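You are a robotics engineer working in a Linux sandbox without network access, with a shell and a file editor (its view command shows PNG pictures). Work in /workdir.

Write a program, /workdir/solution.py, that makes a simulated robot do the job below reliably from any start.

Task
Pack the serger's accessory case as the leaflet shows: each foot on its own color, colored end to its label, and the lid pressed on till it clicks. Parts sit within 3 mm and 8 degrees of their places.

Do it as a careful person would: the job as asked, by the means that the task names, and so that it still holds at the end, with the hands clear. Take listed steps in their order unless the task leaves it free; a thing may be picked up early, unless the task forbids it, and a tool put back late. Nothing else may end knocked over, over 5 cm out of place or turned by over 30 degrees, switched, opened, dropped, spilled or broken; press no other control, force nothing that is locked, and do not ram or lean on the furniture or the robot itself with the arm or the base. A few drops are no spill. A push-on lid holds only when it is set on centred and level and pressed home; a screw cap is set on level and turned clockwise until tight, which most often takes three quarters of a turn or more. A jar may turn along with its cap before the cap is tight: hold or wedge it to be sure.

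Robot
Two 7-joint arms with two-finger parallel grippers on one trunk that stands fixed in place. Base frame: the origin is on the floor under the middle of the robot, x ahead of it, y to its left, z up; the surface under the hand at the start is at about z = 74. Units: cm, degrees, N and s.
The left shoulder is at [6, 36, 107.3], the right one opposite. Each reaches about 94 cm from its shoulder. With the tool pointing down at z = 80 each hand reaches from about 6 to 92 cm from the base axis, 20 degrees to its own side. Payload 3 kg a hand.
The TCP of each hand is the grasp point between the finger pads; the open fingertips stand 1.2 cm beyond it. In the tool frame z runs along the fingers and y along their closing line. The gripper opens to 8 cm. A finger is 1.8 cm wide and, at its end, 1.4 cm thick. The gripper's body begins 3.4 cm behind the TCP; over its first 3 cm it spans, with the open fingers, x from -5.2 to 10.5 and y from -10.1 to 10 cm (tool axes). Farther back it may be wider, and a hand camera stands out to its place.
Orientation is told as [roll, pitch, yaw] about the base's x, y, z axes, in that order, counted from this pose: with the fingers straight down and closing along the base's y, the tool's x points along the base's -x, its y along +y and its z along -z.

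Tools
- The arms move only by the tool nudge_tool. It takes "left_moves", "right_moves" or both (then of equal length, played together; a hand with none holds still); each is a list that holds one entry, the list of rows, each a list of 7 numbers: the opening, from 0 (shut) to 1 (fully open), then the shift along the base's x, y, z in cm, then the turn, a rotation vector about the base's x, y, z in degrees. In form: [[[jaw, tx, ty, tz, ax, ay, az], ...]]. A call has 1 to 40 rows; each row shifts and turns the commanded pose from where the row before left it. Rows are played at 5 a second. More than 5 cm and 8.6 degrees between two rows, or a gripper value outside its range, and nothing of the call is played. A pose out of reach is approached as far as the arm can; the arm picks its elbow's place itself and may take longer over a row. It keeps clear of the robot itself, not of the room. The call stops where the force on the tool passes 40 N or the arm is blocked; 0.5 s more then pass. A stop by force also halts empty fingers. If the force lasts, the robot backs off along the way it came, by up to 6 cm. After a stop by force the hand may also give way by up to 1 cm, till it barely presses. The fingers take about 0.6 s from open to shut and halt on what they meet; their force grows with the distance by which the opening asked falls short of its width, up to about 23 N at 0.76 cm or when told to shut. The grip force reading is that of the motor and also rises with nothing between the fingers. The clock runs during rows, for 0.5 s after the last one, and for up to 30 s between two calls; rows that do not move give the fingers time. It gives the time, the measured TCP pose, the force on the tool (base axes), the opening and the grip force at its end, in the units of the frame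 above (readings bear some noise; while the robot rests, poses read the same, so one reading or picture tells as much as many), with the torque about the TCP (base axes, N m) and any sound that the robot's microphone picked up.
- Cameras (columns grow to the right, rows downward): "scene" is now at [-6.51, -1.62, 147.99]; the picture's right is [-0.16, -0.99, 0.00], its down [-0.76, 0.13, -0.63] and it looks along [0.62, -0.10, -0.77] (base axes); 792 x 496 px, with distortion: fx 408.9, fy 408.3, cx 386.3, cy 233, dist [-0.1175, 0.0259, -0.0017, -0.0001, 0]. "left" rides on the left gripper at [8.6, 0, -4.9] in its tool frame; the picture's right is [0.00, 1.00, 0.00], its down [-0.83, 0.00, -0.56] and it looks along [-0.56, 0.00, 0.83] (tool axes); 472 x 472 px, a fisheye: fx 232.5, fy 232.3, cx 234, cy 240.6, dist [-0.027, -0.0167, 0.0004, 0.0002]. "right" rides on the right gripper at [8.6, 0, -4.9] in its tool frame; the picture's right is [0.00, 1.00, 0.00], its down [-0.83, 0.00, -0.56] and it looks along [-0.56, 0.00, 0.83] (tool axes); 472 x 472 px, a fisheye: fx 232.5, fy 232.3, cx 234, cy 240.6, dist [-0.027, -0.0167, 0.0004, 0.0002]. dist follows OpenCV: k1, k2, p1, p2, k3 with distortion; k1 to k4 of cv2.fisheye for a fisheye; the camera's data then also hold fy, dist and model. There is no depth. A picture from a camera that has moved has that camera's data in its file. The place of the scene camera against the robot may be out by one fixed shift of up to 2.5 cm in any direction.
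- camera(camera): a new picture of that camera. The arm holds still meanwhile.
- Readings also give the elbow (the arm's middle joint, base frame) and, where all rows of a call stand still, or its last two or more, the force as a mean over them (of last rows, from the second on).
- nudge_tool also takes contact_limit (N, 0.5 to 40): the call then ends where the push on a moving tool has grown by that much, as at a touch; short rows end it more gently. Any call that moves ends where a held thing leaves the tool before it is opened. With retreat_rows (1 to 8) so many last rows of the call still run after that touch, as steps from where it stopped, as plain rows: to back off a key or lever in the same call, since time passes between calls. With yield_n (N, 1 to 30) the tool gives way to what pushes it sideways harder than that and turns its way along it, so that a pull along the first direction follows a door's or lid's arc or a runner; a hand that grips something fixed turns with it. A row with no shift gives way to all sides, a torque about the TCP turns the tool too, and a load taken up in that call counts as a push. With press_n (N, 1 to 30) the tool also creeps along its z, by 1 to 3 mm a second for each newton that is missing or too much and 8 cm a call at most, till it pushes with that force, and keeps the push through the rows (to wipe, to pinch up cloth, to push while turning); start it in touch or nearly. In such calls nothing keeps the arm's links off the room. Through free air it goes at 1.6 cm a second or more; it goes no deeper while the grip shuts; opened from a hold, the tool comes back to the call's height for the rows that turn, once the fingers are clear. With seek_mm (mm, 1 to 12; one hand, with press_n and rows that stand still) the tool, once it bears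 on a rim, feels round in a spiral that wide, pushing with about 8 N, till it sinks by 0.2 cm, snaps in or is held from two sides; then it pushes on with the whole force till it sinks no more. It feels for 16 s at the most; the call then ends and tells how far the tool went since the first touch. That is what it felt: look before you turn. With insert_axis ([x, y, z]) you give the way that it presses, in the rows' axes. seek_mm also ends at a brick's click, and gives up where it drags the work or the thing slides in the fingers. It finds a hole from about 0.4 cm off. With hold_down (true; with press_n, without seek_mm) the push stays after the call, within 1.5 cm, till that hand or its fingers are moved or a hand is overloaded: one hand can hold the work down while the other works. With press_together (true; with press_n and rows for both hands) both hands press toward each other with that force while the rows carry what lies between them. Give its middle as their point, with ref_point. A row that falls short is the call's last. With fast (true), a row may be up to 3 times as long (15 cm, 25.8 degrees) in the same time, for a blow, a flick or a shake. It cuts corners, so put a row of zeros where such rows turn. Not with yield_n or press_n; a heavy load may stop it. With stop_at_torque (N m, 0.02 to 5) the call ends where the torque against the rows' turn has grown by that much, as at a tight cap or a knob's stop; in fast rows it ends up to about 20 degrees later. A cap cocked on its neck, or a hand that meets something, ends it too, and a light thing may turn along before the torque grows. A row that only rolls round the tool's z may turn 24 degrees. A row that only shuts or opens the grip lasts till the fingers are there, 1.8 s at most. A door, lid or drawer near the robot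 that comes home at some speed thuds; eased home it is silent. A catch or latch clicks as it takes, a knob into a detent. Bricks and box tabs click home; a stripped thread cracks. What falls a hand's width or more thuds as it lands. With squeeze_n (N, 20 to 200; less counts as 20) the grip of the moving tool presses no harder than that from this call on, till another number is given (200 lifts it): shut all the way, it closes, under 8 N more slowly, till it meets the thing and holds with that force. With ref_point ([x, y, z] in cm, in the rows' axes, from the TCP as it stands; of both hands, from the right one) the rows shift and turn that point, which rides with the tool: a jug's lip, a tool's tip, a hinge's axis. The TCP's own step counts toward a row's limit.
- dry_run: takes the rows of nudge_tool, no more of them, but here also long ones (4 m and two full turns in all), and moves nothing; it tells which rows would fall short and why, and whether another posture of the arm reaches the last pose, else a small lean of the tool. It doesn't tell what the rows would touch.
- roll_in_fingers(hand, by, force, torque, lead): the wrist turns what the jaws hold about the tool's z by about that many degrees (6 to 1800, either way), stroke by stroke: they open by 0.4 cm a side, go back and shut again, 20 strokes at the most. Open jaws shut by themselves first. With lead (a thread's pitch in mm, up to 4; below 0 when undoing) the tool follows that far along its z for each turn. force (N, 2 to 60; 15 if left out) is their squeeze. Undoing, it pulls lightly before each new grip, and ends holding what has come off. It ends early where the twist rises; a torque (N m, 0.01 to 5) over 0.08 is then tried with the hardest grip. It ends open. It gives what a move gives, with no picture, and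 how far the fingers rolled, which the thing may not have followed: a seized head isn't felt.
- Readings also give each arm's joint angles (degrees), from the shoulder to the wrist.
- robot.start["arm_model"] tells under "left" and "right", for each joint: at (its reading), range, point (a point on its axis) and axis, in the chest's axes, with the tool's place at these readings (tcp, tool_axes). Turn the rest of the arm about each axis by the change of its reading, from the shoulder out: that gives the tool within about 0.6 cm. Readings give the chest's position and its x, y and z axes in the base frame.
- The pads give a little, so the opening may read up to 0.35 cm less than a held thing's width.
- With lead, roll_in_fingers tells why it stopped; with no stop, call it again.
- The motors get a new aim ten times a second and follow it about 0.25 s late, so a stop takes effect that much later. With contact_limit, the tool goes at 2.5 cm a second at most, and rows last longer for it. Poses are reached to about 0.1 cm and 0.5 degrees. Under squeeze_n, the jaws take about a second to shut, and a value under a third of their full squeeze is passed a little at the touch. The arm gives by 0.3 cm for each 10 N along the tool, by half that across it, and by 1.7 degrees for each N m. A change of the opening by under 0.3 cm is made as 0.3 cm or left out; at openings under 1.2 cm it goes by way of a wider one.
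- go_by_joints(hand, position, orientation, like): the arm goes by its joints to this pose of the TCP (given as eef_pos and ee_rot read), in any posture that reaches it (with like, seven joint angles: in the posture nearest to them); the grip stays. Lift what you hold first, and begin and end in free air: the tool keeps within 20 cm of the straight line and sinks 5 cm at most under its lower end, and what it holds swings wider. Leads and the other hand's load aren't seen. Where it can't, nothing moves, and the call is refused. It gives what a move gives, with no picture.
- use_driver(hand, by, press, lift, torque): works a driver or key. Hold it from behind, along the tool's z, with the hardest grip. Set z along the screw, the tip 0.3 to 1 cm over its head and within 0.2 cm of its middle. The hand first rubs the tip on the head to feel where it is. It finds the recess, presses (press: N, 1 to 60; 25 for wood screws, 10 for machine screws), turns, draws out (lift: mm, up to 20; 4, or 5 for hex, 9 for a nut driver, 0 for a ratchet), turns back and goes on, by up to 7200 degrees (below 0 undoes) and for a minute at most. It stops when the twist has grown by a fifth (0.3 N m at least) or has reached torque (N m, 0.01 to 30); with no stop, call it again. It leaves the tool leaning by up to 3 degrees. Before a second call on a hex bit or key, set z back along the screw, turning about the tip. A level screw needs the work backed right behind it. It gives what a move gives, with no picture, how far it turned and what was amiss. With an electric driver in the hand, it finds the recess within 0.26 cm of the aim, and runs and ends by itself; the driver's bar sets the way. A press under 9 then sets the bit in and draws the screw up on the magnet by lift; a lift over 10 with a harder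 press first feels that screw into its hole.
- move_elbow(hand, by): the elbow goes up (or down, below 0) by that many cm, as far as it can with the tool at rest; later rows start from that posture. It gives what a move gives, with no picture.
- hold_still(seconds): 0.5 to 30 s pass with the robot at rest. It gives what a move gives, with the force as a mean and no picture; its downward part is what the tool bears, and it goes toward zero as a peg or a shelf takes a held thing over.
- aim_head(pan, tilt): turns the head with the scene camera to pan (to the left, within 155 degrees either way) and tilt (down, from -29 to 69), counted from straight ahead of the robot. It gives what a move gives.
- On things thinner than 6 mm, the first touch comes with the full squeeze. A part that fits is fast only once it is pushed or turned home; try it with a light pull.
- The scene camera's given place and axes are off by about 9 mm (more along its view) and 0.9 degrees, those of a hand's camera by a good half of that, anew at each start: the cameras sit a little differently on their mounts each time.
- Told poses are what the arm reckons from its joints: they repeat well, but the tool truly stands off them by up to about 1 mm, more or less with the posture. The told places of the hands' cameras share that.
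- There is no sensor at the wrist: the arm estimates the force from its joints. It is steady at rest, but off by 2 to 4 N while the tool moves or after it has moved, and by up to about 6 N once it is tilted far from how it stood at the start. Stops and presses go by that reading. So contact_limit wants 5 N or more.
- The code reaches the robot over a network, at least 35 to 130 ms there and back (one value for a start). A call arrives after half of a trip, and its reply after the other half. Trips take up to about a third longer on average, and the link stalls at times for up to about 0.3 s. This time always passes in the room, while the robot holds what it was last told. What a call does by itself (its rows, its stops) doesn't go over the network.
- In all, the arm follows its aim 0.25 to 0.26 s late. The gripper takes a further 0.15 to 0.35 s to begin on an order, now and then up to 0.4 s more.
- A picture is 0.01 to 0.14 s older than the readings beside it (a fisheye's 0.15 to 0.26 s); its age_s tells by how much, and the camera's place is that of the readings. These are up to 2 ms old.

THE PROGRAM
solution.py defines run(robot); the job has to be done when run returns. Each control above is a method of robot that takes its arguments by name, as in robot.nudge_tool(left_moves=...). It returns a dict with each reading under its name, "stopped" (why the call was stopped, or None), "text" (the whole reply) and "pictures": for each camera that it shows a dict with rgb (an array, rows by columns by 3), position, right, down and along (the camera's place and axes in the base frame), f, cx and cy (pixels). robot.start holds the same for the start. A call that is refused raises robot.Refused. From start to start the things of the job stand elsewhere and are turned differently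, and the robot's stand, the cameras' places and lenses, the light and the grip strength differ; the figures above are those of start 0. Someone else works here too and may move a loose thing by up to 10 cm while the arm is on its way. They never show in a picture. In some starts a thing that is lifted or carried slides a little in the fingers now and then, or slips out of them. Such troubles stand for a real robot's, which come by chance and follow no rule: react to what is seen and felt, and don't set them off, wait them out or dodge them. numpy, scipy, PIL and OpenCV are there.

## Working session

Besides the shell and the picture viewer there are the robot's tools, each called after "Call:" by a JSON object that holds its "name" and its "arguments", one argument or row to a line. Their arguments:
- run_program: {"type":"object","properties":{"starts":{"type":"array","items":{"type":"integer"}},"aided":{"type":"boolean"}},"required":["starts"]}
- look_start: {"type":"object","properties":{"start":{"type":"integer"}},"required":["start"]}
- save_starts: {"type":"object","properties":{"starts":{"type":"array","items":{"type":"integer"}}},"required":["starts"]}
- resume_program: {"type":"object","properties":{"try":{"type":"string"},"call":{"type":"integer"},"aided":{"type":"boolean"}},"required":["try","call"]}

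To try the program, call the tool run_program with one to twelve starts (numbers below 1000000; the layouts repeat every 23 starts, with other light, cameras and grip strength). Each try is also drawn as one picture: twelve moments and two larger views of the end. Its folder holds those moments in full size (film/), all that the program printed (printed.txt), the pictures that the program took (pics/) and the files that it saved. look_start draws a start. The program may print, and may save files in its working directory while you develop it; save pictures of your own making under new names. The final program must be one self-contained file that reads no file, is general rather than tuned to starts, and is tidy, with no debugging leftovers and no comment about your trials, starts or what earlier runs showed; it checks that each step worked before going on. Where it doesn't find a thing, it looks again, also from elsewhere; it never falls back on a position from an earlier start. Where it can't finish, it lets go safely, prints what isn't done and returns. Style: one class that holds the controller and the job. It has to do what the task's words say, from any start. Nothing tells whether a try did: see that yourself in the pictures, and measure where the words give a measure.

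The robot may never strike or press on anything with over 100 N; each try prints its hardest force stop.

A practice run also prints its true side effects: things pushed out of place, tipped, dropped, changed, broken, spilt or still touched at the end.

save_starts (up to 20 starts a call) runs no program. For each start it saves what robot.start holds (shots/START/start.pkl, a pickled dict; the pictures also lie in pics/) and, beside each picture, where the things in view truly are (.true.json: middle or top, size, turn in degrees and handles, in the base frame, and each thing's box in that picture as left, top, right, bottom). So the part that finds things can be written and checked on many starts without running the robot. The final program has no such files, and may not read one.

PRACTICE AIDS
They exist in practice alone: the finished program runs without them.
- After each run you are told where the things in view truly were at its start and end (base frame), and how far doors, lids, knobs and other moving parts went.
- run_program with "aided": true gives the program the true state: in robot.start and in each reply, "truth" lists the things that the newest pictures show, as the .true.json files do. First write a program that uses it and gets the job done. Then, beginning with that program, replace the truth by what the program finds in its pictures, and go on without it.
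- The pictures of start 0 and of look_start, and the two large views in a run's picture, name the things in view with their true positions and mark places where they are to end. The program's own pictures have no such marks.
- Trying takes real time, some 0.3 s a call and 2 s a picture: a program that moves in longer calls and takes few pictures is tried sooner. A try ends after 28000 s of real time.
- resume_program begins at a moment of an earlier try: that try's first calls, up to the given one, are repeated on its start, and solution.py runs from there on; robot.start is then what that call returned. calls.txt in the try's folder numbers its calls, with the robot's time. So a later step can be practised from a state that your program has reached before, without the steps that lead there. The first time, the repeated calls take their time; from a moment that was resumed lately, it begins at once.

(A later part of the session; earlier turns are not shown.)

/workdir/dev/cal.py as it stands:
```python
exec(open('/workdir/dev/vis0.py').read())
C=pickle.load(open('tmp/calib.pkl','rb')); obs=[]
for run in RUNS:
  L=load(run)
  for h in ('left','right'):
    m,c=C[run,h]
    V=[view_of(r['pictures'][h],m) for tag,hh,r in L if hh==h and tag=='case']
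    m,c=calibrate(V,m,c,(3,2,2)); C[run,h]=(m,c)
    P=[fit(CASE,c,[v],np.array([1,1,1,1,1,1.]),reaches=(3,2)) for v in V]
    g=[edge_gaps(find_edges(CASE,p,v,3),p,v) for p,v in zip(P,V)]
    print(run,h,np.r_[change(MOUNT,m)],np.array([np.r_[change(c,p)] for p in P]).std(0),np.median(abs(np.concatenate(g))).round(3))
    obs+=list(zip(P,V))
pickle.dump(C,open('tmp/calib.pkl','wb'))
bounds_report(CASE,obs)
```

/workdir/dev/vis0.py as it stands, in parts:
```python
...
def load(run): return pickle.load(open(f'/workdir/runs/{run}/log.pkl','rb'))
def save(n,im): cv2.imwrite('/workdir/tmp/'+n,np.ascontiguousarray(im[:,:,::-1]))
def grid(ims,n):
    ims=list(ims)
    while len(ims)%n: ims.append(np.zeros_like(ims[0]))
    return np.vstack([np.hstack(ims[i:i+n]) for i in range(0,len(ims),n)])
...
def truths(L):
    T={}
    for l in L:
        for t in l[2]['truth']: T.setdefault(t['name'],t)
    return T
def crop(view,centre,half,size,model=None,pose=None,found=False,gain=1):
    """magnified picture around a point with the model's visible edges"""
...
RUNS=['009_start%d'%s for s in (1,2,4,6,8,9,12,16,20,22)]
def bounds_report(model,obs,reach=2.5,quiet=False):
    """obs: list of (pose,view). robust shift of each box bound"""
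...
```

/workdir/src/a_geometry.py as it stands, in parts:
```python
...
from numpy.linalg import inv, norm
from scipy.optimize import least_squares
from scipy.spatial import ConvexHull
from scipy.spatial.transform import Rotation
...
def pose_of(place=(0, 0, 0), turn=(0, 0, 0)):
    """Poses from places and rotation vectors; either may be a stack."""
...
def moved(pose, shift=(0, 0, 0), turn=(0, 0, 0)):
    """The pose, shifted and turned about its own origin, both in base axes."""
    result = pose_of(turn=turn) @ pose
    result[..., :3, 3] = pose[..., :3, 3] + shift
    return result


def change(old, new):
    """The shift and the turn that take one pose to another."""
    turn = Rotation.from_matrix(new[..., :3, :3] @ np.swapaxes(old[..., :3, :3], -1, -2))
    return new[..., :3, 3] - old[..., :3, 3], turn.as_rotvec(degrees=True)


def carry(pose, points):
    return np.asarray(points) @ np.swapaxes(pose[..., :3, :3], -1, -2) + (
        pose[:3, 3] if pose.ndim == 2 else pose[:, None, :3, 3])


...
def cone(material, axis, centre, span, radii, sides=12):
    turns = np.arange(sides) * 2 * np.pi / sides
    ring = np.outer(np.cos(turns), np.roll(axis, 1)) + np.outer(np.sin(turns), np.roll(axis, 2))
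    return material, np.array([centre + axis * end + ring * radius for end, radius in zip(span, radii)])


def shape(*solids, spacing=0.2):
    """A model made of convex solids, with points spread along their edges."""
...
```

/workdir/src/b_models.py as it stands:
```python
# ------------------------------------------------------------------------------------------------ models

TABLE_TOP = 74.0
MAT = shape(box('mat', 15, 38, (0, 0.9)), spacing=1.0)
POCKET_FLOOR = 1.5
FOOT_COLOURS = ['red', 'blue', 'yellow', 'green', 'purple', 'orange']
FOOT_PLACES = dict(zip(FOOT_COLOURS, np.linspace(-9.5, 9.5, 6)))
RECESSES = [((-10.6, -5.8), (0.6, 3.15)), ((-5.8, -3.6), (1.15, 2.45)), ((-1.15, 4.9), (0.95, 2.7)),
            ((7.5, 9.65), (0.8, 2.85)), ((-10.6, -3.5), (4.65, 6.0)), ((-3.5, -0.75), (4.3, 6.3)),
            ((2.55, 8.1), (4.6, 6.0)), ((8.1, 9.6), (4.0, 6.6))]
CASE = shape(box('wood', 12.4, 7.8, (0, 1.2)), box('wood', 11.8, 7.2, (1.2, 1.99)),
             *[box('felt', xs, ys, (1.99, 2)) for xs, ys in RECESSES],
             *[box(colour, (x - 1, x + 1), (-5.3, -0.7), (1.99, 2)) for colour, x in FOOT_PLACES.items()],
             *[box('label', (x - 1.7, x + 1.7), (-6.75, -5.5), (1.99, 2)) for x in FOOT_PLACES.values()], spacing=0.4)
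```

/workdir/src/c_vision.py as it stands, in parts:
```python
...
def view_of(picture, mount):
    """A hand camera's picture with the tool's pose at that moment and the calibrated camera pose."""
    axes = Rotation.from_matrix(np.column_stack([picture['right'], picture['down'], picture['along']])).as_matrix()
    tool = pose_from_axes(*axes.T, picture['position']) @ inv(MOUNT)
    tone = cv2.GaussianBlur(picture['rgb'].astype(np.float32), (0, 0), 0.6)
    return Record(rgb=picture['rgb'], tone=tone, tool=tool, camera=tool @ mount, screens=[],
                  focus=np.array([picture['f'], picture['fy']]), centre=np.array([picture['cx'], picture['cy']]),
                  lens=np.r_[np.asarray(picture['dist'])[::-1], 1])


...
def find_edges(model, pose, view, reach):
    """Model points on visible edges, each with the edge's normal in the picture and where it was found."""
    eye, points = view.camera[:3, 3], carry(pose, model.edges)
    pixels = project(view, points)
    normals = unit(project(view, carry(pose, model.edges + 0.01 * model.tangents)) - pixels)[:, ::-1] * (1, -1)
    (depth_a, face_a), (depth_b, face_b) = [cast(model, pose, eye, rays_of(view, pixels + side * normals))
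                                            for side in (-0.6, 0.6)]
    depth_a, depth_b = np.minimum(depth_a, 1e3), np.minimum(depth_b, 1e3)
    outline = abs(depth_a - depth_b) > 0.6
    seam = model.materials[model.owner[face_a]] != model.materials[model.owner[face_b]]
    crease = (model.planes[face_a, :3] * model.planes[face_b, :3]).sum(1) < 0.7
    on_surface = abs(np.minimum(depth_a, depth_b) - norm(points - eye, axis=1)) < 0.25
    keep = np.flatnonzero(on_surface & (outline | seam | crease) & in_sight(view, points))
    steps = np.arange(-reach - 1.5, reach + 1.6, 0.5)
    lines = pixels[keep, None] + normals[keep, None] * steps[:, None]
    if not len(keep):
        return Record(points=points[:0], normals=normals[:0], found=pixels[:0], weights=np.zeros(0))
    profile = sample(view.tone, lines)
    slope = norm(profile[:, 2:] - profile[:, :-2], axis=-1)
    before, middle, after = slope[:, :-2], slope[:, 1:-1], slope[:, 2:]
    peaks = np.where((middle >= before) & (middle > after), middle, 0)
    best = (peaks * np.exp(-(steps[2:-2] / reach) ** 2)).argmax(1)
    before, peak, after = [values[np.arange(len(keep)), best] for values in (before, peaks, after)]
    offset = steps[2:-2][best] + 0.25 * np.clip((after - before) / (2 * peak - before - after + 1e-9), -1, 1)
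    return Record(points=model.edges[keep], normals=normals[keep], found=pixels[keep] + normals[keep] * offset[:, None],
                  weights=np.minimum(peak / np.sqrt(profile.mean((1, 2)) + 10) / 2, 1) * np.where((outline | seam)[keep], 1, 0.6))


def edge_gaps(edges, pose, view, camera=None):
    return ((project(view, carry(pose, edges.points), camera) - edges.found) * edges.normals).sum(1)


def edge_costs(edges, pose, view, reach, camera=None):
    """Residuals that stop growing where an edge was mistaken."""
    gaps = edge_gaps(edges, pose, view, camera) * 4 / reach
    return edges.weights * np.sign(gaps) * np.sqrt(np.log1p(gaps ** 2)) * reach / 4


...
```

```bash
cd /workdir; python3 - <<'E'
s=open('src/c_vision.py').read()
i=s.index('def edge_costs')
s=s[:i]+'''def descend(gaps_of, weights, step, spread, reach):
    """Gauss-Newton steps on edge gaps, heedless of mistaken edges and held near zero by the spread."""
    for _ in range(3):
        gaps = gaps_of(step)
        slopes = np.array([gaps_of(step + nudge) - gaps for nudge in np.eye(len(step)) * 1e-3]) / 1e-3
        weighted = slopes * weights ** 2 / (1 + (gaps * 4 / reach) ** 2)
        step = step - np.linalg.solve(weighted @ slopes.T + np.diag(spread ** -2.0), weighted @ gaps + step / spread ** 2)
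    return step


def fit(model, pose, views, spread, anchor=None, reaches=(5, 4, 3, 2, 2)):
    """Fits a pose to edges. It is held near the anchor by a spread for each of the anchor's own six axes."""
    anchor = pose if anchor is None else anchor

    def gaps_of(step):
        trial = anchor @ pose_of(step[:3], step[3:])
        return np.concatenate([edge_gaps(edges, trial, view) for edges, view in zip(found, views)])

    for reach in reaches:
        found = [find_edges(model, pose, view, reach) for view in views]
        step = descend(gaps_of, np.concatenate([edges.weights for edges in found]),
                       np.r_[change(np.eye(4), inv(anchor) @ pose)], np.array(spread, float), reach)
        pose = anchor @ pose_of(step[:3], step[3:])
    return pose


def calibrate(views, mount, case, reaches=(16, 12, 9, 9, 6, 6, 4, 3, 2, 2)):
    """Fits the camera's place on the hand and the case's place on the mat to several views of the case."""
    def varied(step):
        return mount @ pose_of(step[:3], step[3:6]), moved(case, (*step[6:8], 0), Z * step[8])

    def gaps_of(step):
        new_mount, new_case = varied(step)
        return np.concatenate([edge_gaps(edges, new_case, view, view.tool @ new_mount)
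                               for edges, view in zip(found, views)])

    for reach in reaches:
        found = [find_edges(CASE, case, view, reach) for view in views]
        weights = np.concatenate([edges.weights for edges in found])
        mount, case = varied(descend(gaps_of, weights, np.zeros(9), np.ones(9), reach))
        for view in views:
            view.camera = view.tool @ mount
    return mount, case

'''
s=s.replace("tone = cv2.GaussianBlur(picture['rgb'].astype(np.float32), (0, 0), 0.6)","light = cv2.GaussianBlur((picture['rgb'].astype(np.float32) / 255) ** GAMMA, (0, 0), 0.6)").replace("tone=tone","light=light").replace("view.tone","view.light")
s=s.replace("weights=np.minimum(peak / np.sqrt(profile.mean((1, 2)) + 10) / 2, 1) *","weights=np.minimum(2 * peak / (profile.mean((1, 2)) + 0.01), 1) *")
s=s.replace("MOUNT =","GAMMA = 2.2\nMOUNT =",1)
open('src/c_vision.py','w').write(s)
s=open('src/a_geometry.py').read().replace("from scipy.optimize import least_squares\n","")
open('src/a_geometry.py','w').write(s)
s=open('src/b_models.py').read()
i=s.index('RECESSES'); j=s.index('CASE =')
s=s[:i]+'''RECESSES = [((-10.58, -5.9), (0.55, 3.15)), ((-5.9, -3.7), (1.17, 2.53)), ((-1.18, 4.8), (0.95, 2.75)),
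            ((7.47, 9.57), (0.8, 2.9)), ((-10.58, -3.58), (4.65, 6.05)), ((-3.58, -0.8), (4.35, 6.35)),
            ((2.53, 8.13), (4.65, 6.05)), ((8.13, 9.53), (4.05, 6.65))]
'''+s[j:]
s=s.replace("(-5.3, -0.7)","(-5.27, -0.67)").replace("(-6.75, -5.5)","(-6.76, -5.56)")
open('src/b_models.py','w').write(s)
E
python3 dev/cal.py
```

```text
009_start1 left [-0.858  0.204  0.396 -0.207  0.584 -0.494] [0.016 0.031 0.011 0.033 0.153 0.019] 0.27
009_start1 right [-0.87  -0.164  0.06   0.306 -0.109  0.007] [0.013 0.011 0.019 0.104 0.104 0.031] 0.283
009_start2 left [ 0.437  0.392 -1.214  0.058 -0.009 -0.272] [0.025 0.019 0.025 0.114 0.138 0.05 ] 0.255
009_start2 right [ 0.272  0.474 -0.525  0.552 -0.063  0.219] [0.008 0.011 0.031 0.115 0.142 0.036] 0.263
009_start4 left [ 0.294 -0.061  0.118 -0.673 -0.026  0.209] [0.013 0.021 0.016 0.115 0.11  0.073] 0.22
009_start4 right [ 0.202  0.501 -0.172 -0.481 -0.212 -0.088] [0.01  0.007 0.016 0.11  0.138 0.039] 0.26
009_start6 left [-0.065  0.625 -0.877  0.165  0.088 -0.472] [0.011 0.021 0.01  0.196 0.067 0.028] 0.262
009_start6 right [ 0.776  0.099  0.002  0.093 -0.606  0.573] [0.007 0.018 0.026 0.124 0.116 0.049] 0.244
009_start8 left [ 0.204 -0.483 -0.489  0.077 -0.002 -0.638] [0.012 0.017 0.022 0.091 0.136 0.059] 0.24
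009_start8 right [-0.597  0.307  0.86   0.012 -0.139  0.344] [0.013 0.013 0.013 0.069 0.132 0.044] 0.253
009_start9 left [ 1.244  0.047 -0.693 -0.613  0.098 -0.461] [0.007 0.018 0.023 0.101 0.124 0.055] 0.271
009_start9 right [-0.202  0.517  0.386 -0.124 -0.331 -0.625] [0.01  0.018 0.015 0.099 0.137 0.032] 0.259
009_start12 left [ 0.273  0.256 -0.086  0.011 -0.021 -0.11 ] [0.018 0.035 0.022 0.071 0.13  0.038] 0.284
009_start12 right [0.378 0.291 0.286 0.132 0.242 0.624] [0.008 0.013 0.02  0.086 0.084 0.044] 0.296
009_start16 left [ 0.496 -0.101 -1.342 -0.528 -0.5   -0.259] [0.009 0.027 0.027 0.115 0.14  0.04 ] 0.24
009_start16 right [-0.298 -0.007  0.323 -0.189 -0.189 -0.044] [0.016 0.011 0.019 0.096 0.097 0.042] 0.262
009_start20 left [ 0.174  0.478 -0.384 -0.54   0.411  0.234] [0.016 0.021 0.025 0.089 0.116 0.044] 0.236
009_start20 right [ 0.11   0.771  0.452 -0.201  0.067  0.069] [0.01  0.018 0.018 0.109 0.194 0.029] 0.253
009_start22 left [-0.068 -0.095  0.797 -0.142 -0.272 -0.598] [0.013 0.023 0.027 0.096 0.124 0.065] 0.249
009_start22 right [ 0.735  0.006 -0.677  0.203 -0.046 -0.662] [0.018 0.027 0.021 0.12  0.213 0.041] 0.243
wood    -12.40 (-12.33)  12.40 ( 12.34)  -7.80 ( -7.74)   7.80 (  7.78)   0.00 (  0.42)   1.20 (  1.04)
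wood    -11.80 (-11.80)  11.80 ( 11.81)  -7.20 ( -7.16)   7.20 (  7.23)   1.20 (  1.23)   1.99 (  1.99)
felt    -10.58 (-10.60)  -5.90 ( -5.92)   0.55 (  0.56)   3.15 (  3.13)   1.99 (  1.99)   2.00 (  2.00)
felt     -5.90 (  --- )  -3.70 ( -3.71)   1.17 (  1.16)   2.53 (  2.53)   1.99 (  1.98)   2.00 (  1.99)
felt     -1.18 ( -1.18)   4.80 (  4.80)   0.95 (  0.96)   2.75 (  2.73)   1.99 (  1.98)   2.00 (  1.99)
felt      7.47 (  7.49)   9.57 (  9.56)   0.80 (  0.81)   2.90 (  2.88)   1.99 (  1.99)   2.00 (  2.00)
felt    -10.58 (-10.60)  -3.58 (  --- )   4.65 (  4.67)   6.05 (  6.03)   1.99 (  1.99)   2.00 (  2.00)
felt     -3.58 ( -3.58)  -0.80 ( -0.81)   4.35 (  4.37)   6.35 (  6.34)   1.99 (  1.99)   2.00 (  2.00)
felt      2.53 (  2.53)   8.13 (  --- )   4.65 (  4.66)   6.05 (  6.03)   1.99 (  1.99)   2.00 (  2.00)
felt      8.13 (  8.15)   9.53 (  9.52)   4.05 (  4.07)   6.65 (  6.63)   1.99 (  1.99)   2.00 (  2.00)
red     -10.50 (-10.50)  -8.50 ( -8.53)  -5.27 ( -5.27)  -0.67 ( -0.67)   1.99 (  2.00)   2.00 (  2.01)
blue     -6.70 ( -6.69)  -4.70 ( -4.72)  -5.27 ( -5.27)  -0.67 ( -0.67)   1.99 (  1.99)   2.00 (  2.00)
yellow   -2.90 ( -2.89)  -0.90 ( -0.90)  -5.27 ( -5.30)  -0.67 ( -0.68)   1.99 (  1.99)   2.00 (  2.00)
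green     0.90 (  0.91)   2.90 (  2.90)  -5.27 ( -5.27)  -0.67 ( -0.67)   1.99 (  1.99)   2.00 (  2.00)
purple    4.70 (  4.72)   6.70 (  6.70)  -5.27 ( -5.27)  -0.67 ( -0.68)   1.99 (  2.00)   2.00 (  2.01)
orange    8.50 (  8.54)  10.50 ( 10.51)  -5.27 ( -5.28)  -0.67 ( -0.68)   1.99 (  2.00)   2.00 (  2.01)
label   -11.20 (-11.23)  -7.80 ( -7.81)  -6.76 ( -6.79)  -5.56 ( -5.55)   1.99 (  2.02)   2.00 (  2.03)
label    -7.40 ( -7.42)  -4.00 ( -4.00)  -6.76 ( -6.78)  -5.56 ( -5.57)   1.99 (  2.02)   2.00 (  2.03)
label    -3.60 ( -3.61)  -0.20 ( -0.20)  -6.76 ( -6.78)  -5.56 ( -5.56)   1.99 (  2.01)   2.00 (  2.02)
label     0.20 (  0.18)   3.60 (  3.61)  -6.76 ( -6.77)  -5.56 ( -5.57)   1.99 (  2.01)   2.00 (  2.02)
label     4.00 (  3.99)   7.40 (  7.42)  -6.76 ( -6.80)  -5.56 ( -5.56)   1.99 (  2.01)   2.00 (  2.02)
label     7.80 (  7.81)  11.20 ( 11.24)  -6.76 ( -6.78)  -5.56 ( -5.57)   1.99 (  2.02)   2.00 (  2.03)
```

```bash
cd /workdir; python3 - <<'E'
s=open('src/b_models.py').read()
i=s.index('RECESSES'); j=s.index('CASE =')
s=s[:i]+'''RECESSES = [((-10.6, -5.9), (0.55, 3.15)), ((-5.9, -3.7), (1.16, 2.54)), ((-1.19, 4.81), (0.95, 2.75)),
            ((7.48, 9.58), (0.8, 2.9)), ((-10.6, -3.6), (4.65, 6.05)), ((-3.6, -0.8), (4.35, 6.35)),
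            ((2.53, 8.13), (4.65, 6.05)), ((8.13, 9.53), (4.05, 6.65))]
'''+s[j:]
s=s.replace("(-6.76, -5.56)","(-6.78, -5.56)").replace("x - 1.7, x + 1.7","x - 1.71, x + 1.71").replace("12.4, 7.8, (0, 1.2)","12.35, 7.77, (0, 1.2)")
open('src/b_models.py','w').write(s)
E
cat > tmp/v.py <<'E'
exec(open('/workdir/dev/vis0.py').read())
C=pickle.load(open('tmp/calib.pkl','rb'))
names=['blind hem foot','elastic foot','piping foot','beading foot','ruffle foot','cording foot']
ims={n:[] for n in names}
for run in RUNS:
  L=load(run); T=truths(L)
  for tag,h,r in L:
    if tag in names:
        v=view_of(r['pictures'][h],C[run,h][0]); ims[tag].append((-T[tag]['tilt'],run,crop(v,T[tag]['centre'],45,236,gain=1.3)))
out=[]
for n in names:
    l=sorted(ims[n],key=lambda a:a[:2]); out+=[a[2] for a in l[:4]+l[-8::2]]
save('a.png',grid(out,8))
E
python3 tmp/v.py
```

```text
(no output)
```

View /workdir/tmp/a.png

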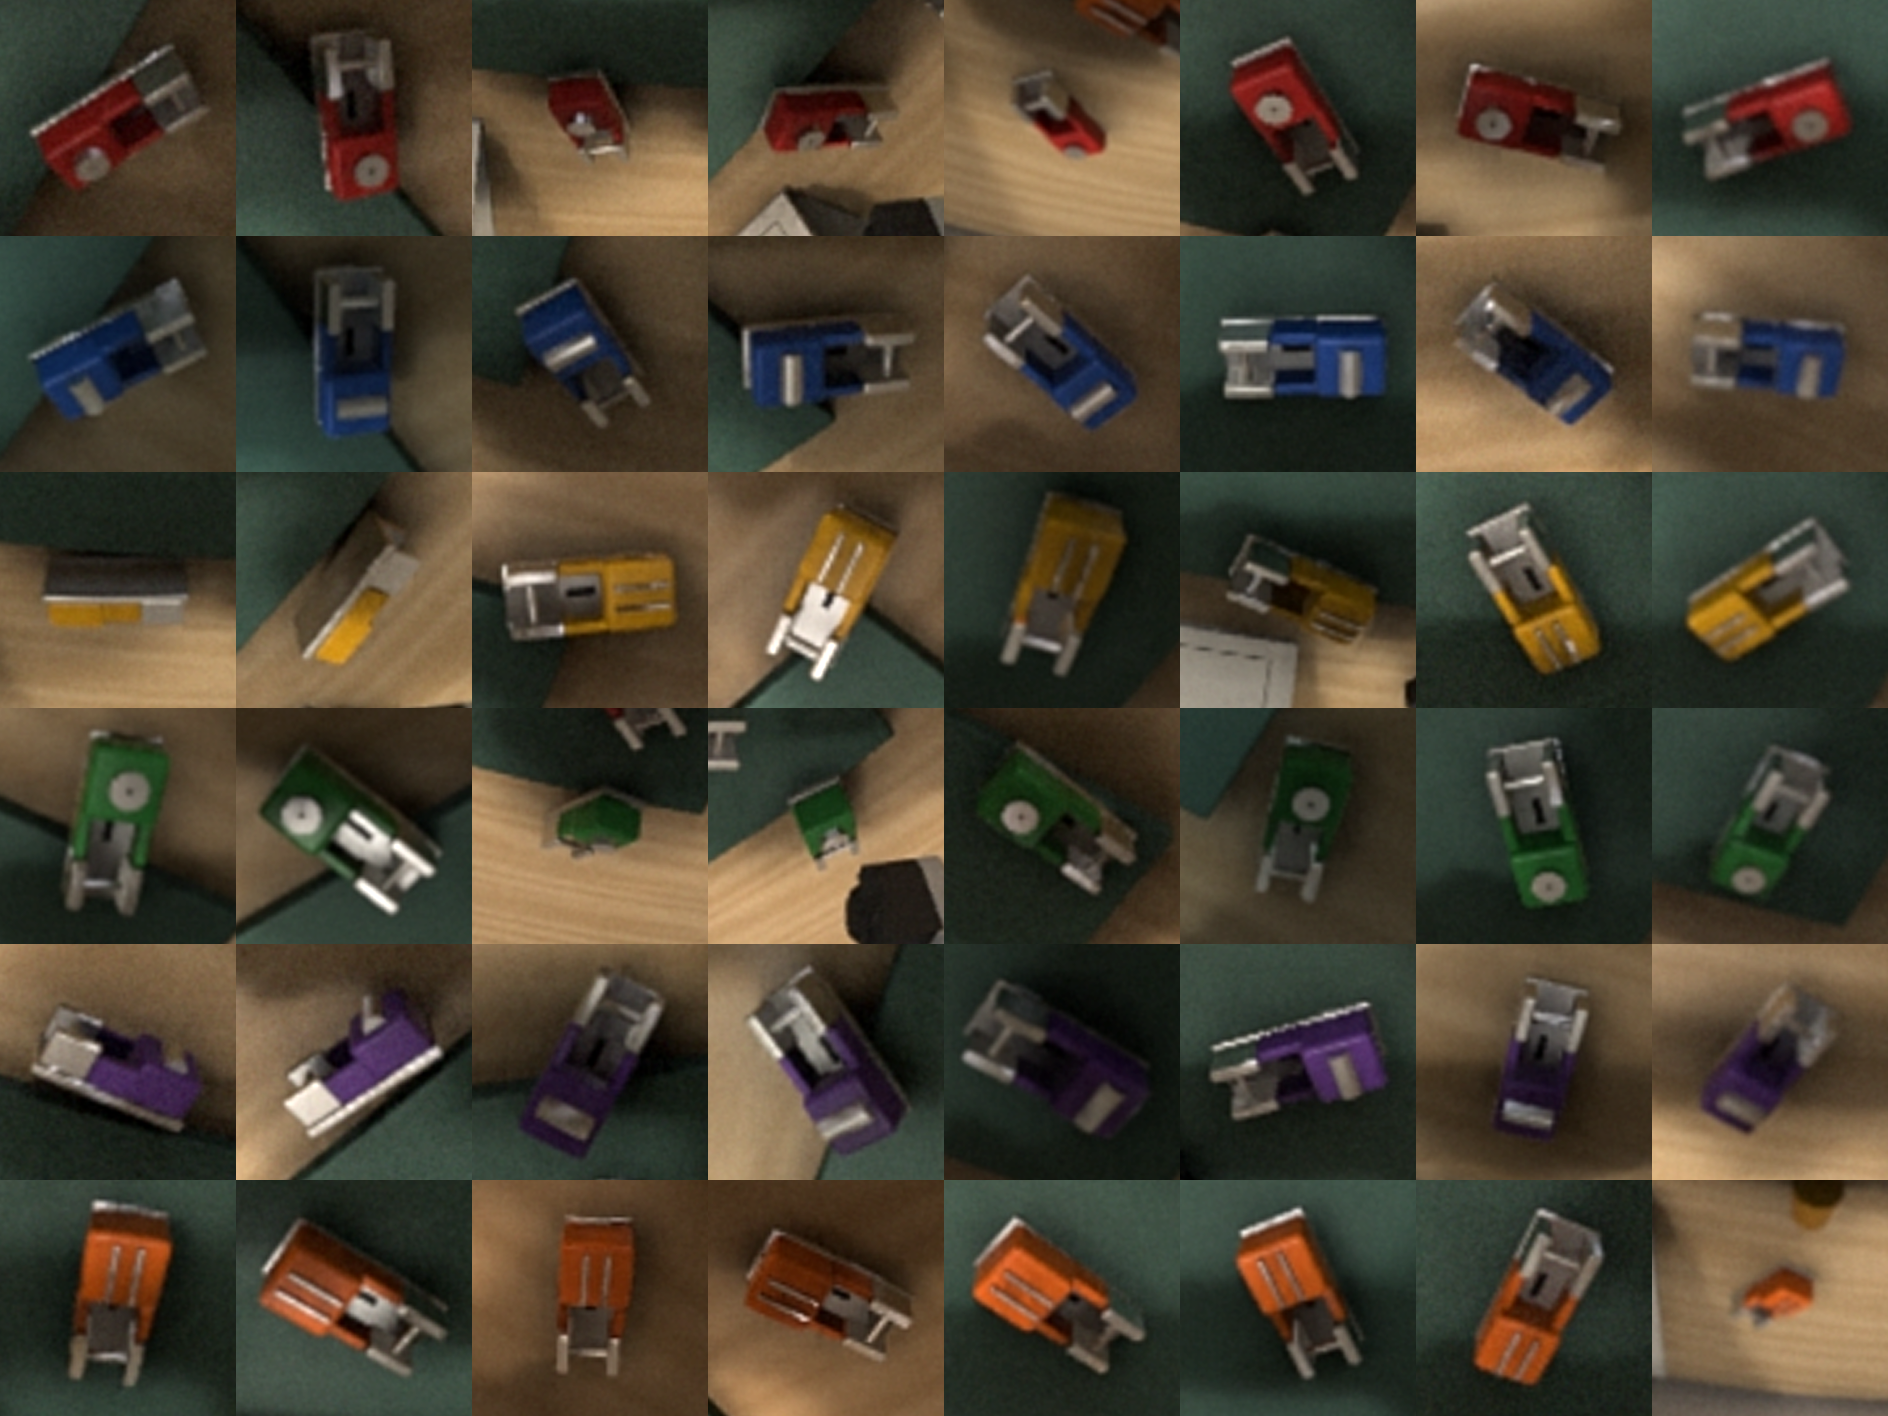

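```bash
cd /workdir; cat > tmp/v.py <<'E'
exec(open('/workdir/dev/vis0.py').read())
C=pickle.load(open('tmp/calib.pkl','rb'))
names={'thimble':28,'needle case':55,'oil bottle':60,'needle inserter':60,'looper brush':85,'accessory case lid':200}
ims={n:[] for n in names}
for run in RUNS:
  L=load(run); T=truths(L)
  for tag,h,r in L:
    if tag in names:
        v=view_of(r['pictures'][h],C[run,h][0]); ims[tag].append((-T[tag]['tilt'],run,crop(v,T[tag]['centre'],names[tag],236,gain=1.3)))
out=[]
for n in names:
    l=sorted(ims[n],key=lambda a:a[:2]); out+=[a[2] for a in l[:4]+l[-8::2]]
save('a.png',grid(out,8))
E
python3 tmp/v.py
```

```text
(no output)
```

View /workdir/tmp/a.png

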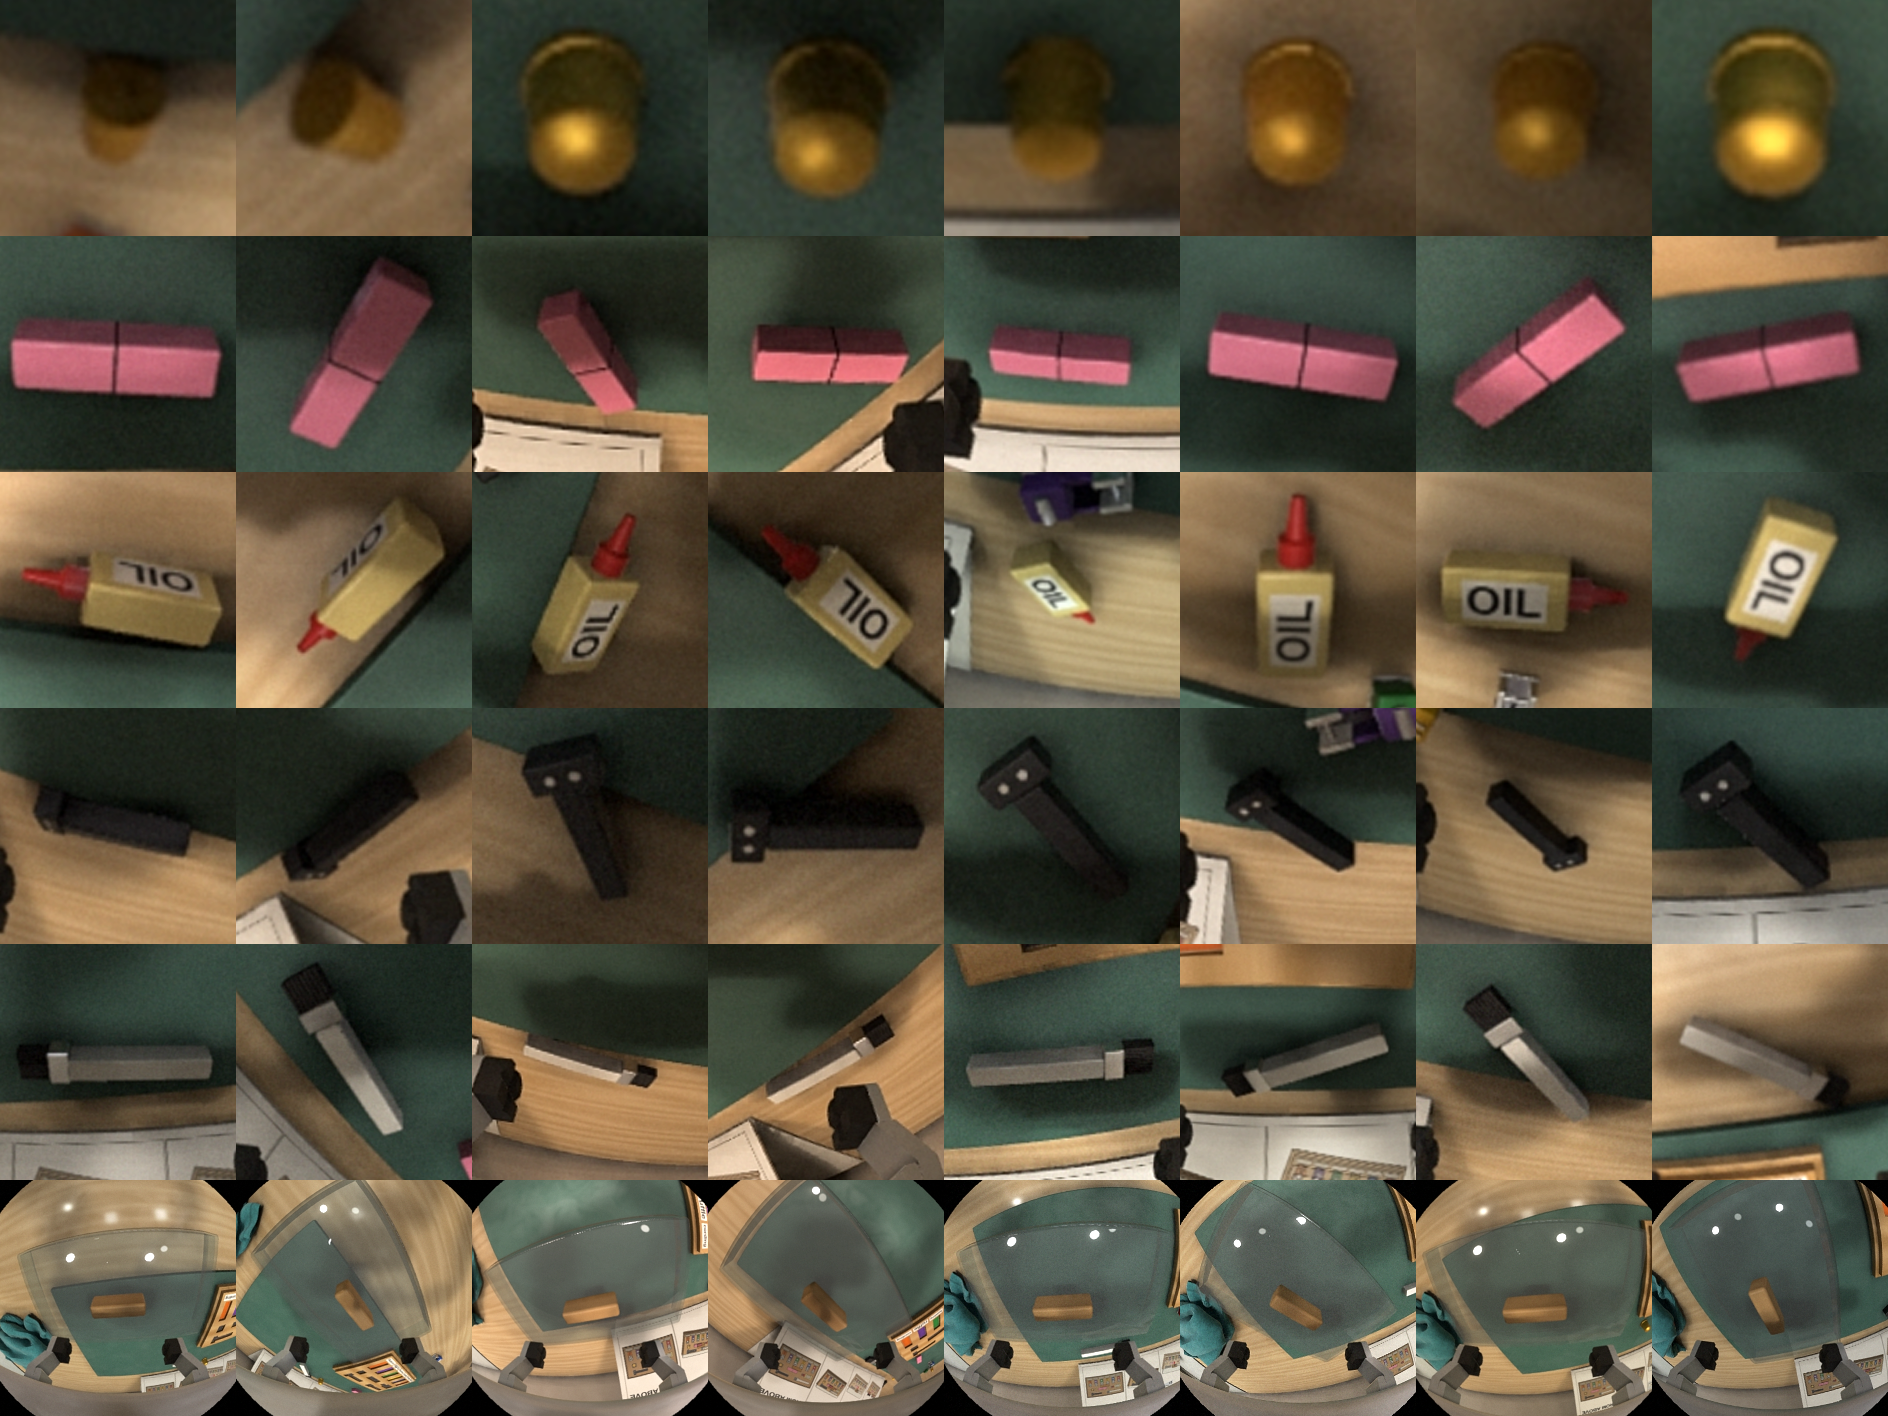

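```bash
cd /workdir; cat >> src/b_models.py <<'E'

def foot(colour, top, trim):
    """A presser foot along x: a steel sole, the coloured block at -x and two walls that end in steel."""
    solids = [box('steel', 2.2, 0.9, (0, 0.22)), box(colour, (-2.12, -0.38), 0.88, (0.22, top))]
    for wall in ((-0.88, -0.6), (0.6, 0.88)):
        solids += [box(colour, (-0.38, 0.78), wall, (0.22, 1.0)), box('steel', (0.78, 2.05), wall, (0.22, 1.2))]
    return shape(*solids, *trim)


def wheel(top):
    return [cone('steel', Z, X * -1.3, (top, top + 0.2), (0.48, 0.48))]


def roller(top):
    return [box('steel', (-1.55, -1.0), 0.65, (top, top + 0.15))]


def wires(top):
    return [box('steel', (-1.9, -0.6), side, (top, top + 0.06)) for side in ((-0.33, -0.23), (0.23, 0.33))]


def part(name, model, mark, seat, turn=0, grip=0.0):
    """A part with the material that marks it, its pose in the case and where along it to grip."""
    return Record(name=name, model=model, mark=mark, seat=pose_of((*seat, POCKET_FLOOR), Z * turn), grip=grip)


PARTS = [part(name + ' foot', foot(colour, top, trim(top)), colour, (FOOT_PLACES[colour], -2.97), 90)
         for name, colour, top, trim in [('piping', 'yellow', 1.3, wires), ('elastic', 'blue', 1.2, roller),
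                                         ('blind hem', 'red', 1.2, wheel), ('cording', 'orange', 1.4, wires),
                                         ('ruffle', 'purple', 1.3, roller), ('beading', 'green', 1.3, wheel)]] + [
    part('thimble', shape(*[cone('brass', Z, 0, span, radii) for span, radii in [
        ((0, 0.25), (0.95, 0.95)), ((0.25, 1.75), (0.88, 0.72)), ((1.75, 2.05), (0.72, 0.5)),
        ((2.05, 2.2), (0.5, 0.15))]]), 'brass', (8.53, 1.85)),
    part('needle case', shape(box('pink', 2.9, 0.8, (0, 1.5))), 'pink', (1.81, 1.85)),
    part('oil bottle', shape(box('cream', (-3.35, 1.15), 1.2, (0, 1.69)), box('label', (-2.6, 0.47), 0.82, (1.69, 1.7)),
                             cone('red', X, Z * 0.85, (1.15, 1.9), (0.52, 0.52)),
                             cone('red', X, Z * 0.85, (1.9, 3.2), (0.33, 0.17))), 'cream', (-7.15, 1.85), grip=-0.5),
    part('needle inserter', shape(box('black', (-3.4, 2.2), 0.6, (0, 1.2)), box('black', (2.2, 3.4), 1.2, (0, 1.39)),
                                  *[box('steel', (2.6, 2.9), dot, (1.39, 1.4)) for dot in ((-0.55, -0.25), (0.25, 0.55))]),
         'black', (6.03, 5.35), grip=0.3),
    part('looper brush', shape(box('white', (-4.8, 2.2), 0.6, (0, 1.2)), box('steel', (2.2, 3.1), 0.88, (0, 1.4)),
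                               box('black', (3.1, 4.6), 0.8, (0.1, 1.3))), 'white', (-5.7, 5.35), grip=0.5)]

E
cat >> dev/vis0.py <<'E'
PART={p.name:p for p in PARTS}
def part_truth(t):
    return pose_of([*t['centre'][:2],t['foot_top_z'][0]],[0,0,t['yaw']+(90 if 'foot' in t['name'] else 0)])
def mounts(): return pickle.load(open('/workdir/tmp/calib.pkl','rb'))
E
cat > dev/dims.py <<'E'
exec(open('/workdir/dev/vis0.py').read())
C=mounts(); obs={n:[] for n in PART}; ims=[]
for run in RUNS:
  L=load(run); T=truths(L)
  for n,p in PART.items():
    if T[n]['tilt']: continue
    V=[view_of(r['pictures'][h],C[run,h][0]) for tag,h,r in L if tag==n]
    P0=part_truth(T[n]); P0[2,3]=74.9 if P0[2,3]>74.5 else 74
    if norm(V[0].camera[:3,3]-P0[:3,3])>19: continue
    P=fit(p.model,P0,V,[.3,.3,.01,.1,.1,3]); obs[n]+=[(P,v,np.r_[change(np.eye(4),inv(P0)@P)]) for v in V]
for n,p in PART.items():
    d=np.array([o[2] for o in obs[n]]); print(n,len(obs[n]),'vs truth',d.mean(0)[[0,1,5]],d.std(0)[[0,1,5]])
    bounds_report(p.model,[o[:2] for o in obs[n]])
    ims+=[crop(v,carry(P,Z*.7),30+4*p.model.high[0]**1.5,314,p.model,P,gain=1.4) for P,v,_ in obs[n][:4:3]]
save('a.png',grid(ims,6))
E
python3 dev/dims.py
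```

```text
piping foot 12 vs truth [ 0.036 -0.006 -0.289] [0.091 0.094 0.925]
steel    -2.20 ( -2.17)   2.20 (  2.13)  -0.90 ( -0.85)   0.90 (  0.86)   0.00 (  0.12)   0.22 (  0.17)
yellow   -2.12 ( -2.12)  -0.38 ( -0.38)  -0.88 ( -0.88)   0.88 (  0.87)   0.22 (  0.17)   1.30 (  1.34)
yellow   -0.38 ( -0.40)   0.78 (  0.77)  -0.88 ( -0.90)  -0.60 ( -0.61)   0.22 (  0.26)   1.00 (  1.05)
steel     0.78 (  0.78)   2.05 (  2.04)  -0.88 ( -0.82)  -0.60 ( -0.58)   0.22 (  0.11)   1.20 (  1.19)
yellow   -0.38 ( -0.36)   0.78 (  0.83)   0.60 (  0.62)   0.88 (  0.89)   0.22 (  0.22)   1.00 (  1.04)
steel     0.78 (  0.83)   2.05 (  2.05)   0.60 (  0.57)   0.88 (  0.85)   0.22 (  0.14)   1.20 (  1.19)
steel    -1.90 ( -1.89)  -0.60 ( -0.56)  -0.33 ( -0.34)  -0.23 ( -0.21)   1.30 (  1.40)   1.36 (  1.43)
steel    -1.90 ( -1.94)  -0.60 ( -0.42)   0.23 (  0.24)   0.33 (  0.32)   1.30 (  1.36)   1.36 (  1.40)
elastic foot 16 vs truth [ 0.067  0.039 -0.248] [0.103 0.098 0.822]
steel    -2.20 ( -2.21)   2.20 (  2.13)  -0.90 ( -0.88)   0.90 (  0.86)   0.00 (  0.11)   0.22 (  0.23)
blue     -2.12 ( -2.13)  -0.38 ( -0.40)  -0.88 ( -0.87)   0.88 (  0.85)   0.22 (  0.28)   1.20 (  1.22)
blue     -0.38 ( -0.38)   0.78 (  0.83)  -0.88 ( -0.90)  -0.60 ( -0.61)   0.22 (  0.24)   1.00 (  1.02)
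steel     0.78 (  0.82)   2.05 (  2.06)  -0.88 ( -0.82)  -0.60 ( -0.58)   0.22 (  --- )   1.20 (  1.26)
blue     -0.38 ( -0.41)   0.78 (  0.83)   0.60 (  0.59)   0.88 (  0.90)   0.22 (  0.20)   1.00 (  1.06)
steel     0.78 (  0.82)   2.05 (  2.02)   0.60 (  0.56)   0.88 (  0.81)   0.22 (  0.12)   1.20 (  1.14)
steel    -1.55 ( -1.49)  -1.00 ( -1.04)  -0.65 ( -0.64)   0.65 (  0.67)   1.20 (  1.30)   1.35 (  1.38)
blind hem foot 14 vs truth [ 0.102 -0.05   0.322] [0.05  0.106 0.955]
steel    -2.20 ( -2.20)   2.20 (  2.17)  -0.90 ( -0.82)   0.90 (  0.88)   0.00 (  0.08)   0.22 (  0.23)
red      -2.12 ( -2.10)  -0.38 ( -0.41)  -0.88 ( -0.84)   0.88 (  0.89)   0.22 (  0.24)   1.20 (  1.17)
red      -0.38 ( -0.41)   0.78 (  0.83)  -0.88 ( -0.92)  -0.60 ( -0.59)   0.22 (  0.22)   1.00 (  1.08)
steel     0.78 (  0.81)   2.05 (  2.04)  -0.88 ( -0.82)  -0.60 ( -0.58)   0.22 (  0.11)   1.20 (  1.15)
red      -0.38 ( -0.39)   0.78 (  0.83)   0.60 (  0.63)   0.88 (  0.86)   0.22 (  --- )   1.00 (  0.96)
steel     0.78 (  0.81)   2.05 (  2.04)   0.60 (  0.55)   0.88 (  0.81)   0.22 (  0.26)   1.20 (  1.30)
steel    -1.78 (  --- )  -0.82 (  --- )  -0.48 (  --- )   0.48 (  --- )   1.20 (  1.57)   1.40 (  1.52)
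cording foot 18 vs truth [ 0.079 -0.05   0.572] [0.081 0.081 1.417]
steel    -2.20 ( -2.21)   2.20 (  2.14)  -0.90 ( -0.87)   0.90 (  0.88)   0.00 (  0.07)   0.22 (  0.16)
orange   -2.12 ( -2.11)  -0.38 ( -0.36)  -0.88 ( -0.85)   0.88 (  0.89)   0.22 (  0.21)   1.40 (  1.47)
orange   -0.38 ( -0.33)   0.78 (  0.82)  -0.88 ( -0.89)  -0.60 ( -0.62)   0.22 (  0.24)   1.00 (  1.06)
steel     0.78 (  0.82)   2.05 (  2.04)  -0.88 ( -0.83)  -0.60 ( -0.55)   0.22 (  0.13)   1.20 (  1.19)
orange   -0.38 ( -0.39)   0.78 (  0.73)   0.60 (  0.61)   0.88 (  0.90)   0.22 (  --- )   1.00 (  1.06)
steel     0.78 (  0.75)   2.05 (  2.04)   0.60 (  0.57)   0.88 (  0.84)   0.22 (  0.11)   1.20 (  1.22)
steel    -1.90 ( -1.89)  -0.60 ( -0.44)  -0.33 ( -0.33)  -0.23 ( -0.29)   1.40 (  1.53)   1.46 (  1.57)
steel    -1.90 ( -1.91)  -0.60 ( -0.49)   0.23 (  0.23)   0.33 (  0.31)   1.40 (  1.52)   1.46 (  1.55)
ruffle foot 14 vs truth [ 0.027  0.057 -0.374] [0.092 0.083 0.935]
steel    -2.20 ( -2.19)   2.20 (  2.17)  -0.90 ( -0.86)   0.90 (  0.89)   0.00 (  0.08)   0.22 (  0.20)
purple   -2.12 ( -2.13)  -0.38 ( -0.38)  -0.88 ( -0.85)   0.88 (  0.90)   0.22 (  0.22)   1.30 (  1.38)
purple   -0.38 ( -0.33)   0.78 (  0.85)  -0.88 ( -0.88)  -0.60 ( -0.63)   0.22 (  0.14)   1.00 (  1.00)
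steel     0.78 (  0.84)   2.05 (  2.06)  -0.88 ( -0.84)  -0.60 ( -0.66)   0.22 (  0.13)   1.20 (  1.16)
purple   -0.38 ( -0.29)   0.78 (  0.80)   0.60 (  0.61)   0.88 (  0.89)   0.22 (  0.21)   1.00 (  1.04)
steel     0.78 (  0.82)   2.05 (  2.04)   0.60 (  0.56)   0.88 (  0.82)   0.22 (  0.16)   1.20 (  1.22)
steel    -1.55 ( -1.42)  -1.00 ( -1.07)  -0.65 ( -0.65)   0.65 (  0.62)   1.30 (  1.56)   1.45 (  1.53)
beading foot 14 vs truth [-0.077 -0.037 -0.256] [0.084 0.053 1.321]
steel    -2.20 ( -2.19)   2.20 (  2.16)  -0.90 ( -0.88)   0.90 (  0.87)   0.00 (  0.15)   0.22 (  0.22)
green    -2.12 ( -2.10)  -0.38 ( -0.38)  -0.88 ( -0.86)   0.88 (  0.86)   0.22 (  0.22)   1.30 (  1.29)
green    -0.38 ( -0.34)   0.78 (  0.82)  -0.88 ( -0.91)  -0.60 ( -0.61)   0.22 (  0.24)   1.00 (  1.07)
steel     0.78 (  0.82)   2.05 (  2.06)  -0.88 ( -0.82)  -0.60 ( -0.57)   0.22 (  0.16)   1.20 (  1.16)
green    -0.38 ( -0.35)   0.78 (  0.81)   0.60 (  0.62)   0.88 (  0.87)   0.22 (  0.24)   1.00 (  1.02)
steel     0.78 (  0.81)   2.05 (  2.04)   0.60 (  0.57)   0.88 (  0.83)   0.22 (  0.16)   1.20 (  1.23)
steel    -1.78 (  --- )  -0.82 (  --- )  -0.48 (  --- )   0.48 (  --- )   1.30 (  1.74)   1.50 (  1.65)
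thimble 16 vs truth [-0.035 -0.077  0.438] [0.11  0.085 0.508]
brass    -0.95 (  --- )   0.95 (  --- )  -0.95 (  --- )   0.95 (  --- )   0.00 (  0.04)   0.25 (  0.21)
brass    -0.88 ( -0.90)   0.88 (  0.87)  -0.88 ( -0.84)   0.88 (  0.85)   0.25 (  0.22)   1.75 (  1.77)
brass    -0.72 (  --- )   0.72 (  --- )  -0.72 (  --- )   0.72 (  --- )   1.75 (  1.77)   2.05 (  2.09)
brass    -0.50 (  --- )   0.50 (  --- )  -0.50 (  --- )   0.50 (  --- )   2.05 (  2.09)   2.20 (  --- )
needle case 16 vs truth [ 0.003 -0.032  0.091] [0.081 0.095 0.375]
pink     -2.90 ( -2.83)   2.90 (  2.85)  -0.80 ( -0.75)   0.80 (  0.74)   0.00 (  0.21)   1.50 (  1.42)
oil bottle 12 vs truth [ 0.057 -0.007 -0.185] [0.058 0.102 0.87 ]
cream    -3.35 ( -3.28)   1.15 (  1.10)  -1.20 ( -1.13)   1.20 (  1.16)   0.00 (  0.18)   1.69 (  1.63)
label    -2.60 ( -2.57)   0.47 (  0.44)  -0.82 ( -0.80)   0.82 (  0.81)   1.69 (  1.71)   1.70 (  1.72)
red       1.15 (  1.04)   1.90 (  1.98)  -0.52 ( -0.55)   0.52 (  0.50)   0.33 (  --- )   1.37 (  --- )
red       1.90 (  1.87)   3.20 (  3.27)  -0.33 (  --- )   0.33 (  --- )   0.52 (  --- )   1.18 (  --- )
needle inserter 8 vs truth [ 0.041  0.028 -0.38 ] [0.113 0.082 0.457]
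black    -3.40 ( -3.43)   2.20 (  2.15)  -0.60 ( -0.62)   0.60 (  0.62)   0.00 ( -0.05)   1.20 (  1.27)
black     2.20 (  2.26)   3.40 (  3.38)  -1.20 ( -1.17)   1.20 (  1.14)   0.00 (  0.04)   1.39 (  1.35)
steel     2.60 (  2.68)   2.90 (  2.94)  -0.55 ( -0.52)  -0.25 ( -0.27)   1.39 (  1.39)   1.40 (  1.40)
steel     2.60 (  2.67)   2.90 (  2.93)   0.25 (  0.28)   0.55 (  0.54)   1.39 (  1.39)   1.40 (  1.40)
looper brush 16 vs truth [0.044 0.026 0.23 ] [0.137 0.122 0.714]
white    -4.80 ( -4.86)   2.20 (  2.21)  -0.60 ( -0.59)   0.60 (  0.58)   0.00 (  0.03)   1.20 (  1.22)
steel     2.20 (  2.21)   3.10 (  3.09)  -0.88 ( -0.70)   0.88 (  0.72)   0.00 ( -0.05)   1.40 (  1.15)
black     3.10 (  3.10)   4.60 (  4.72)  -0.80 ( -0.83)   0.80 (  0.84)   0.10 (  0.03)   1.30 (  1.14)
```

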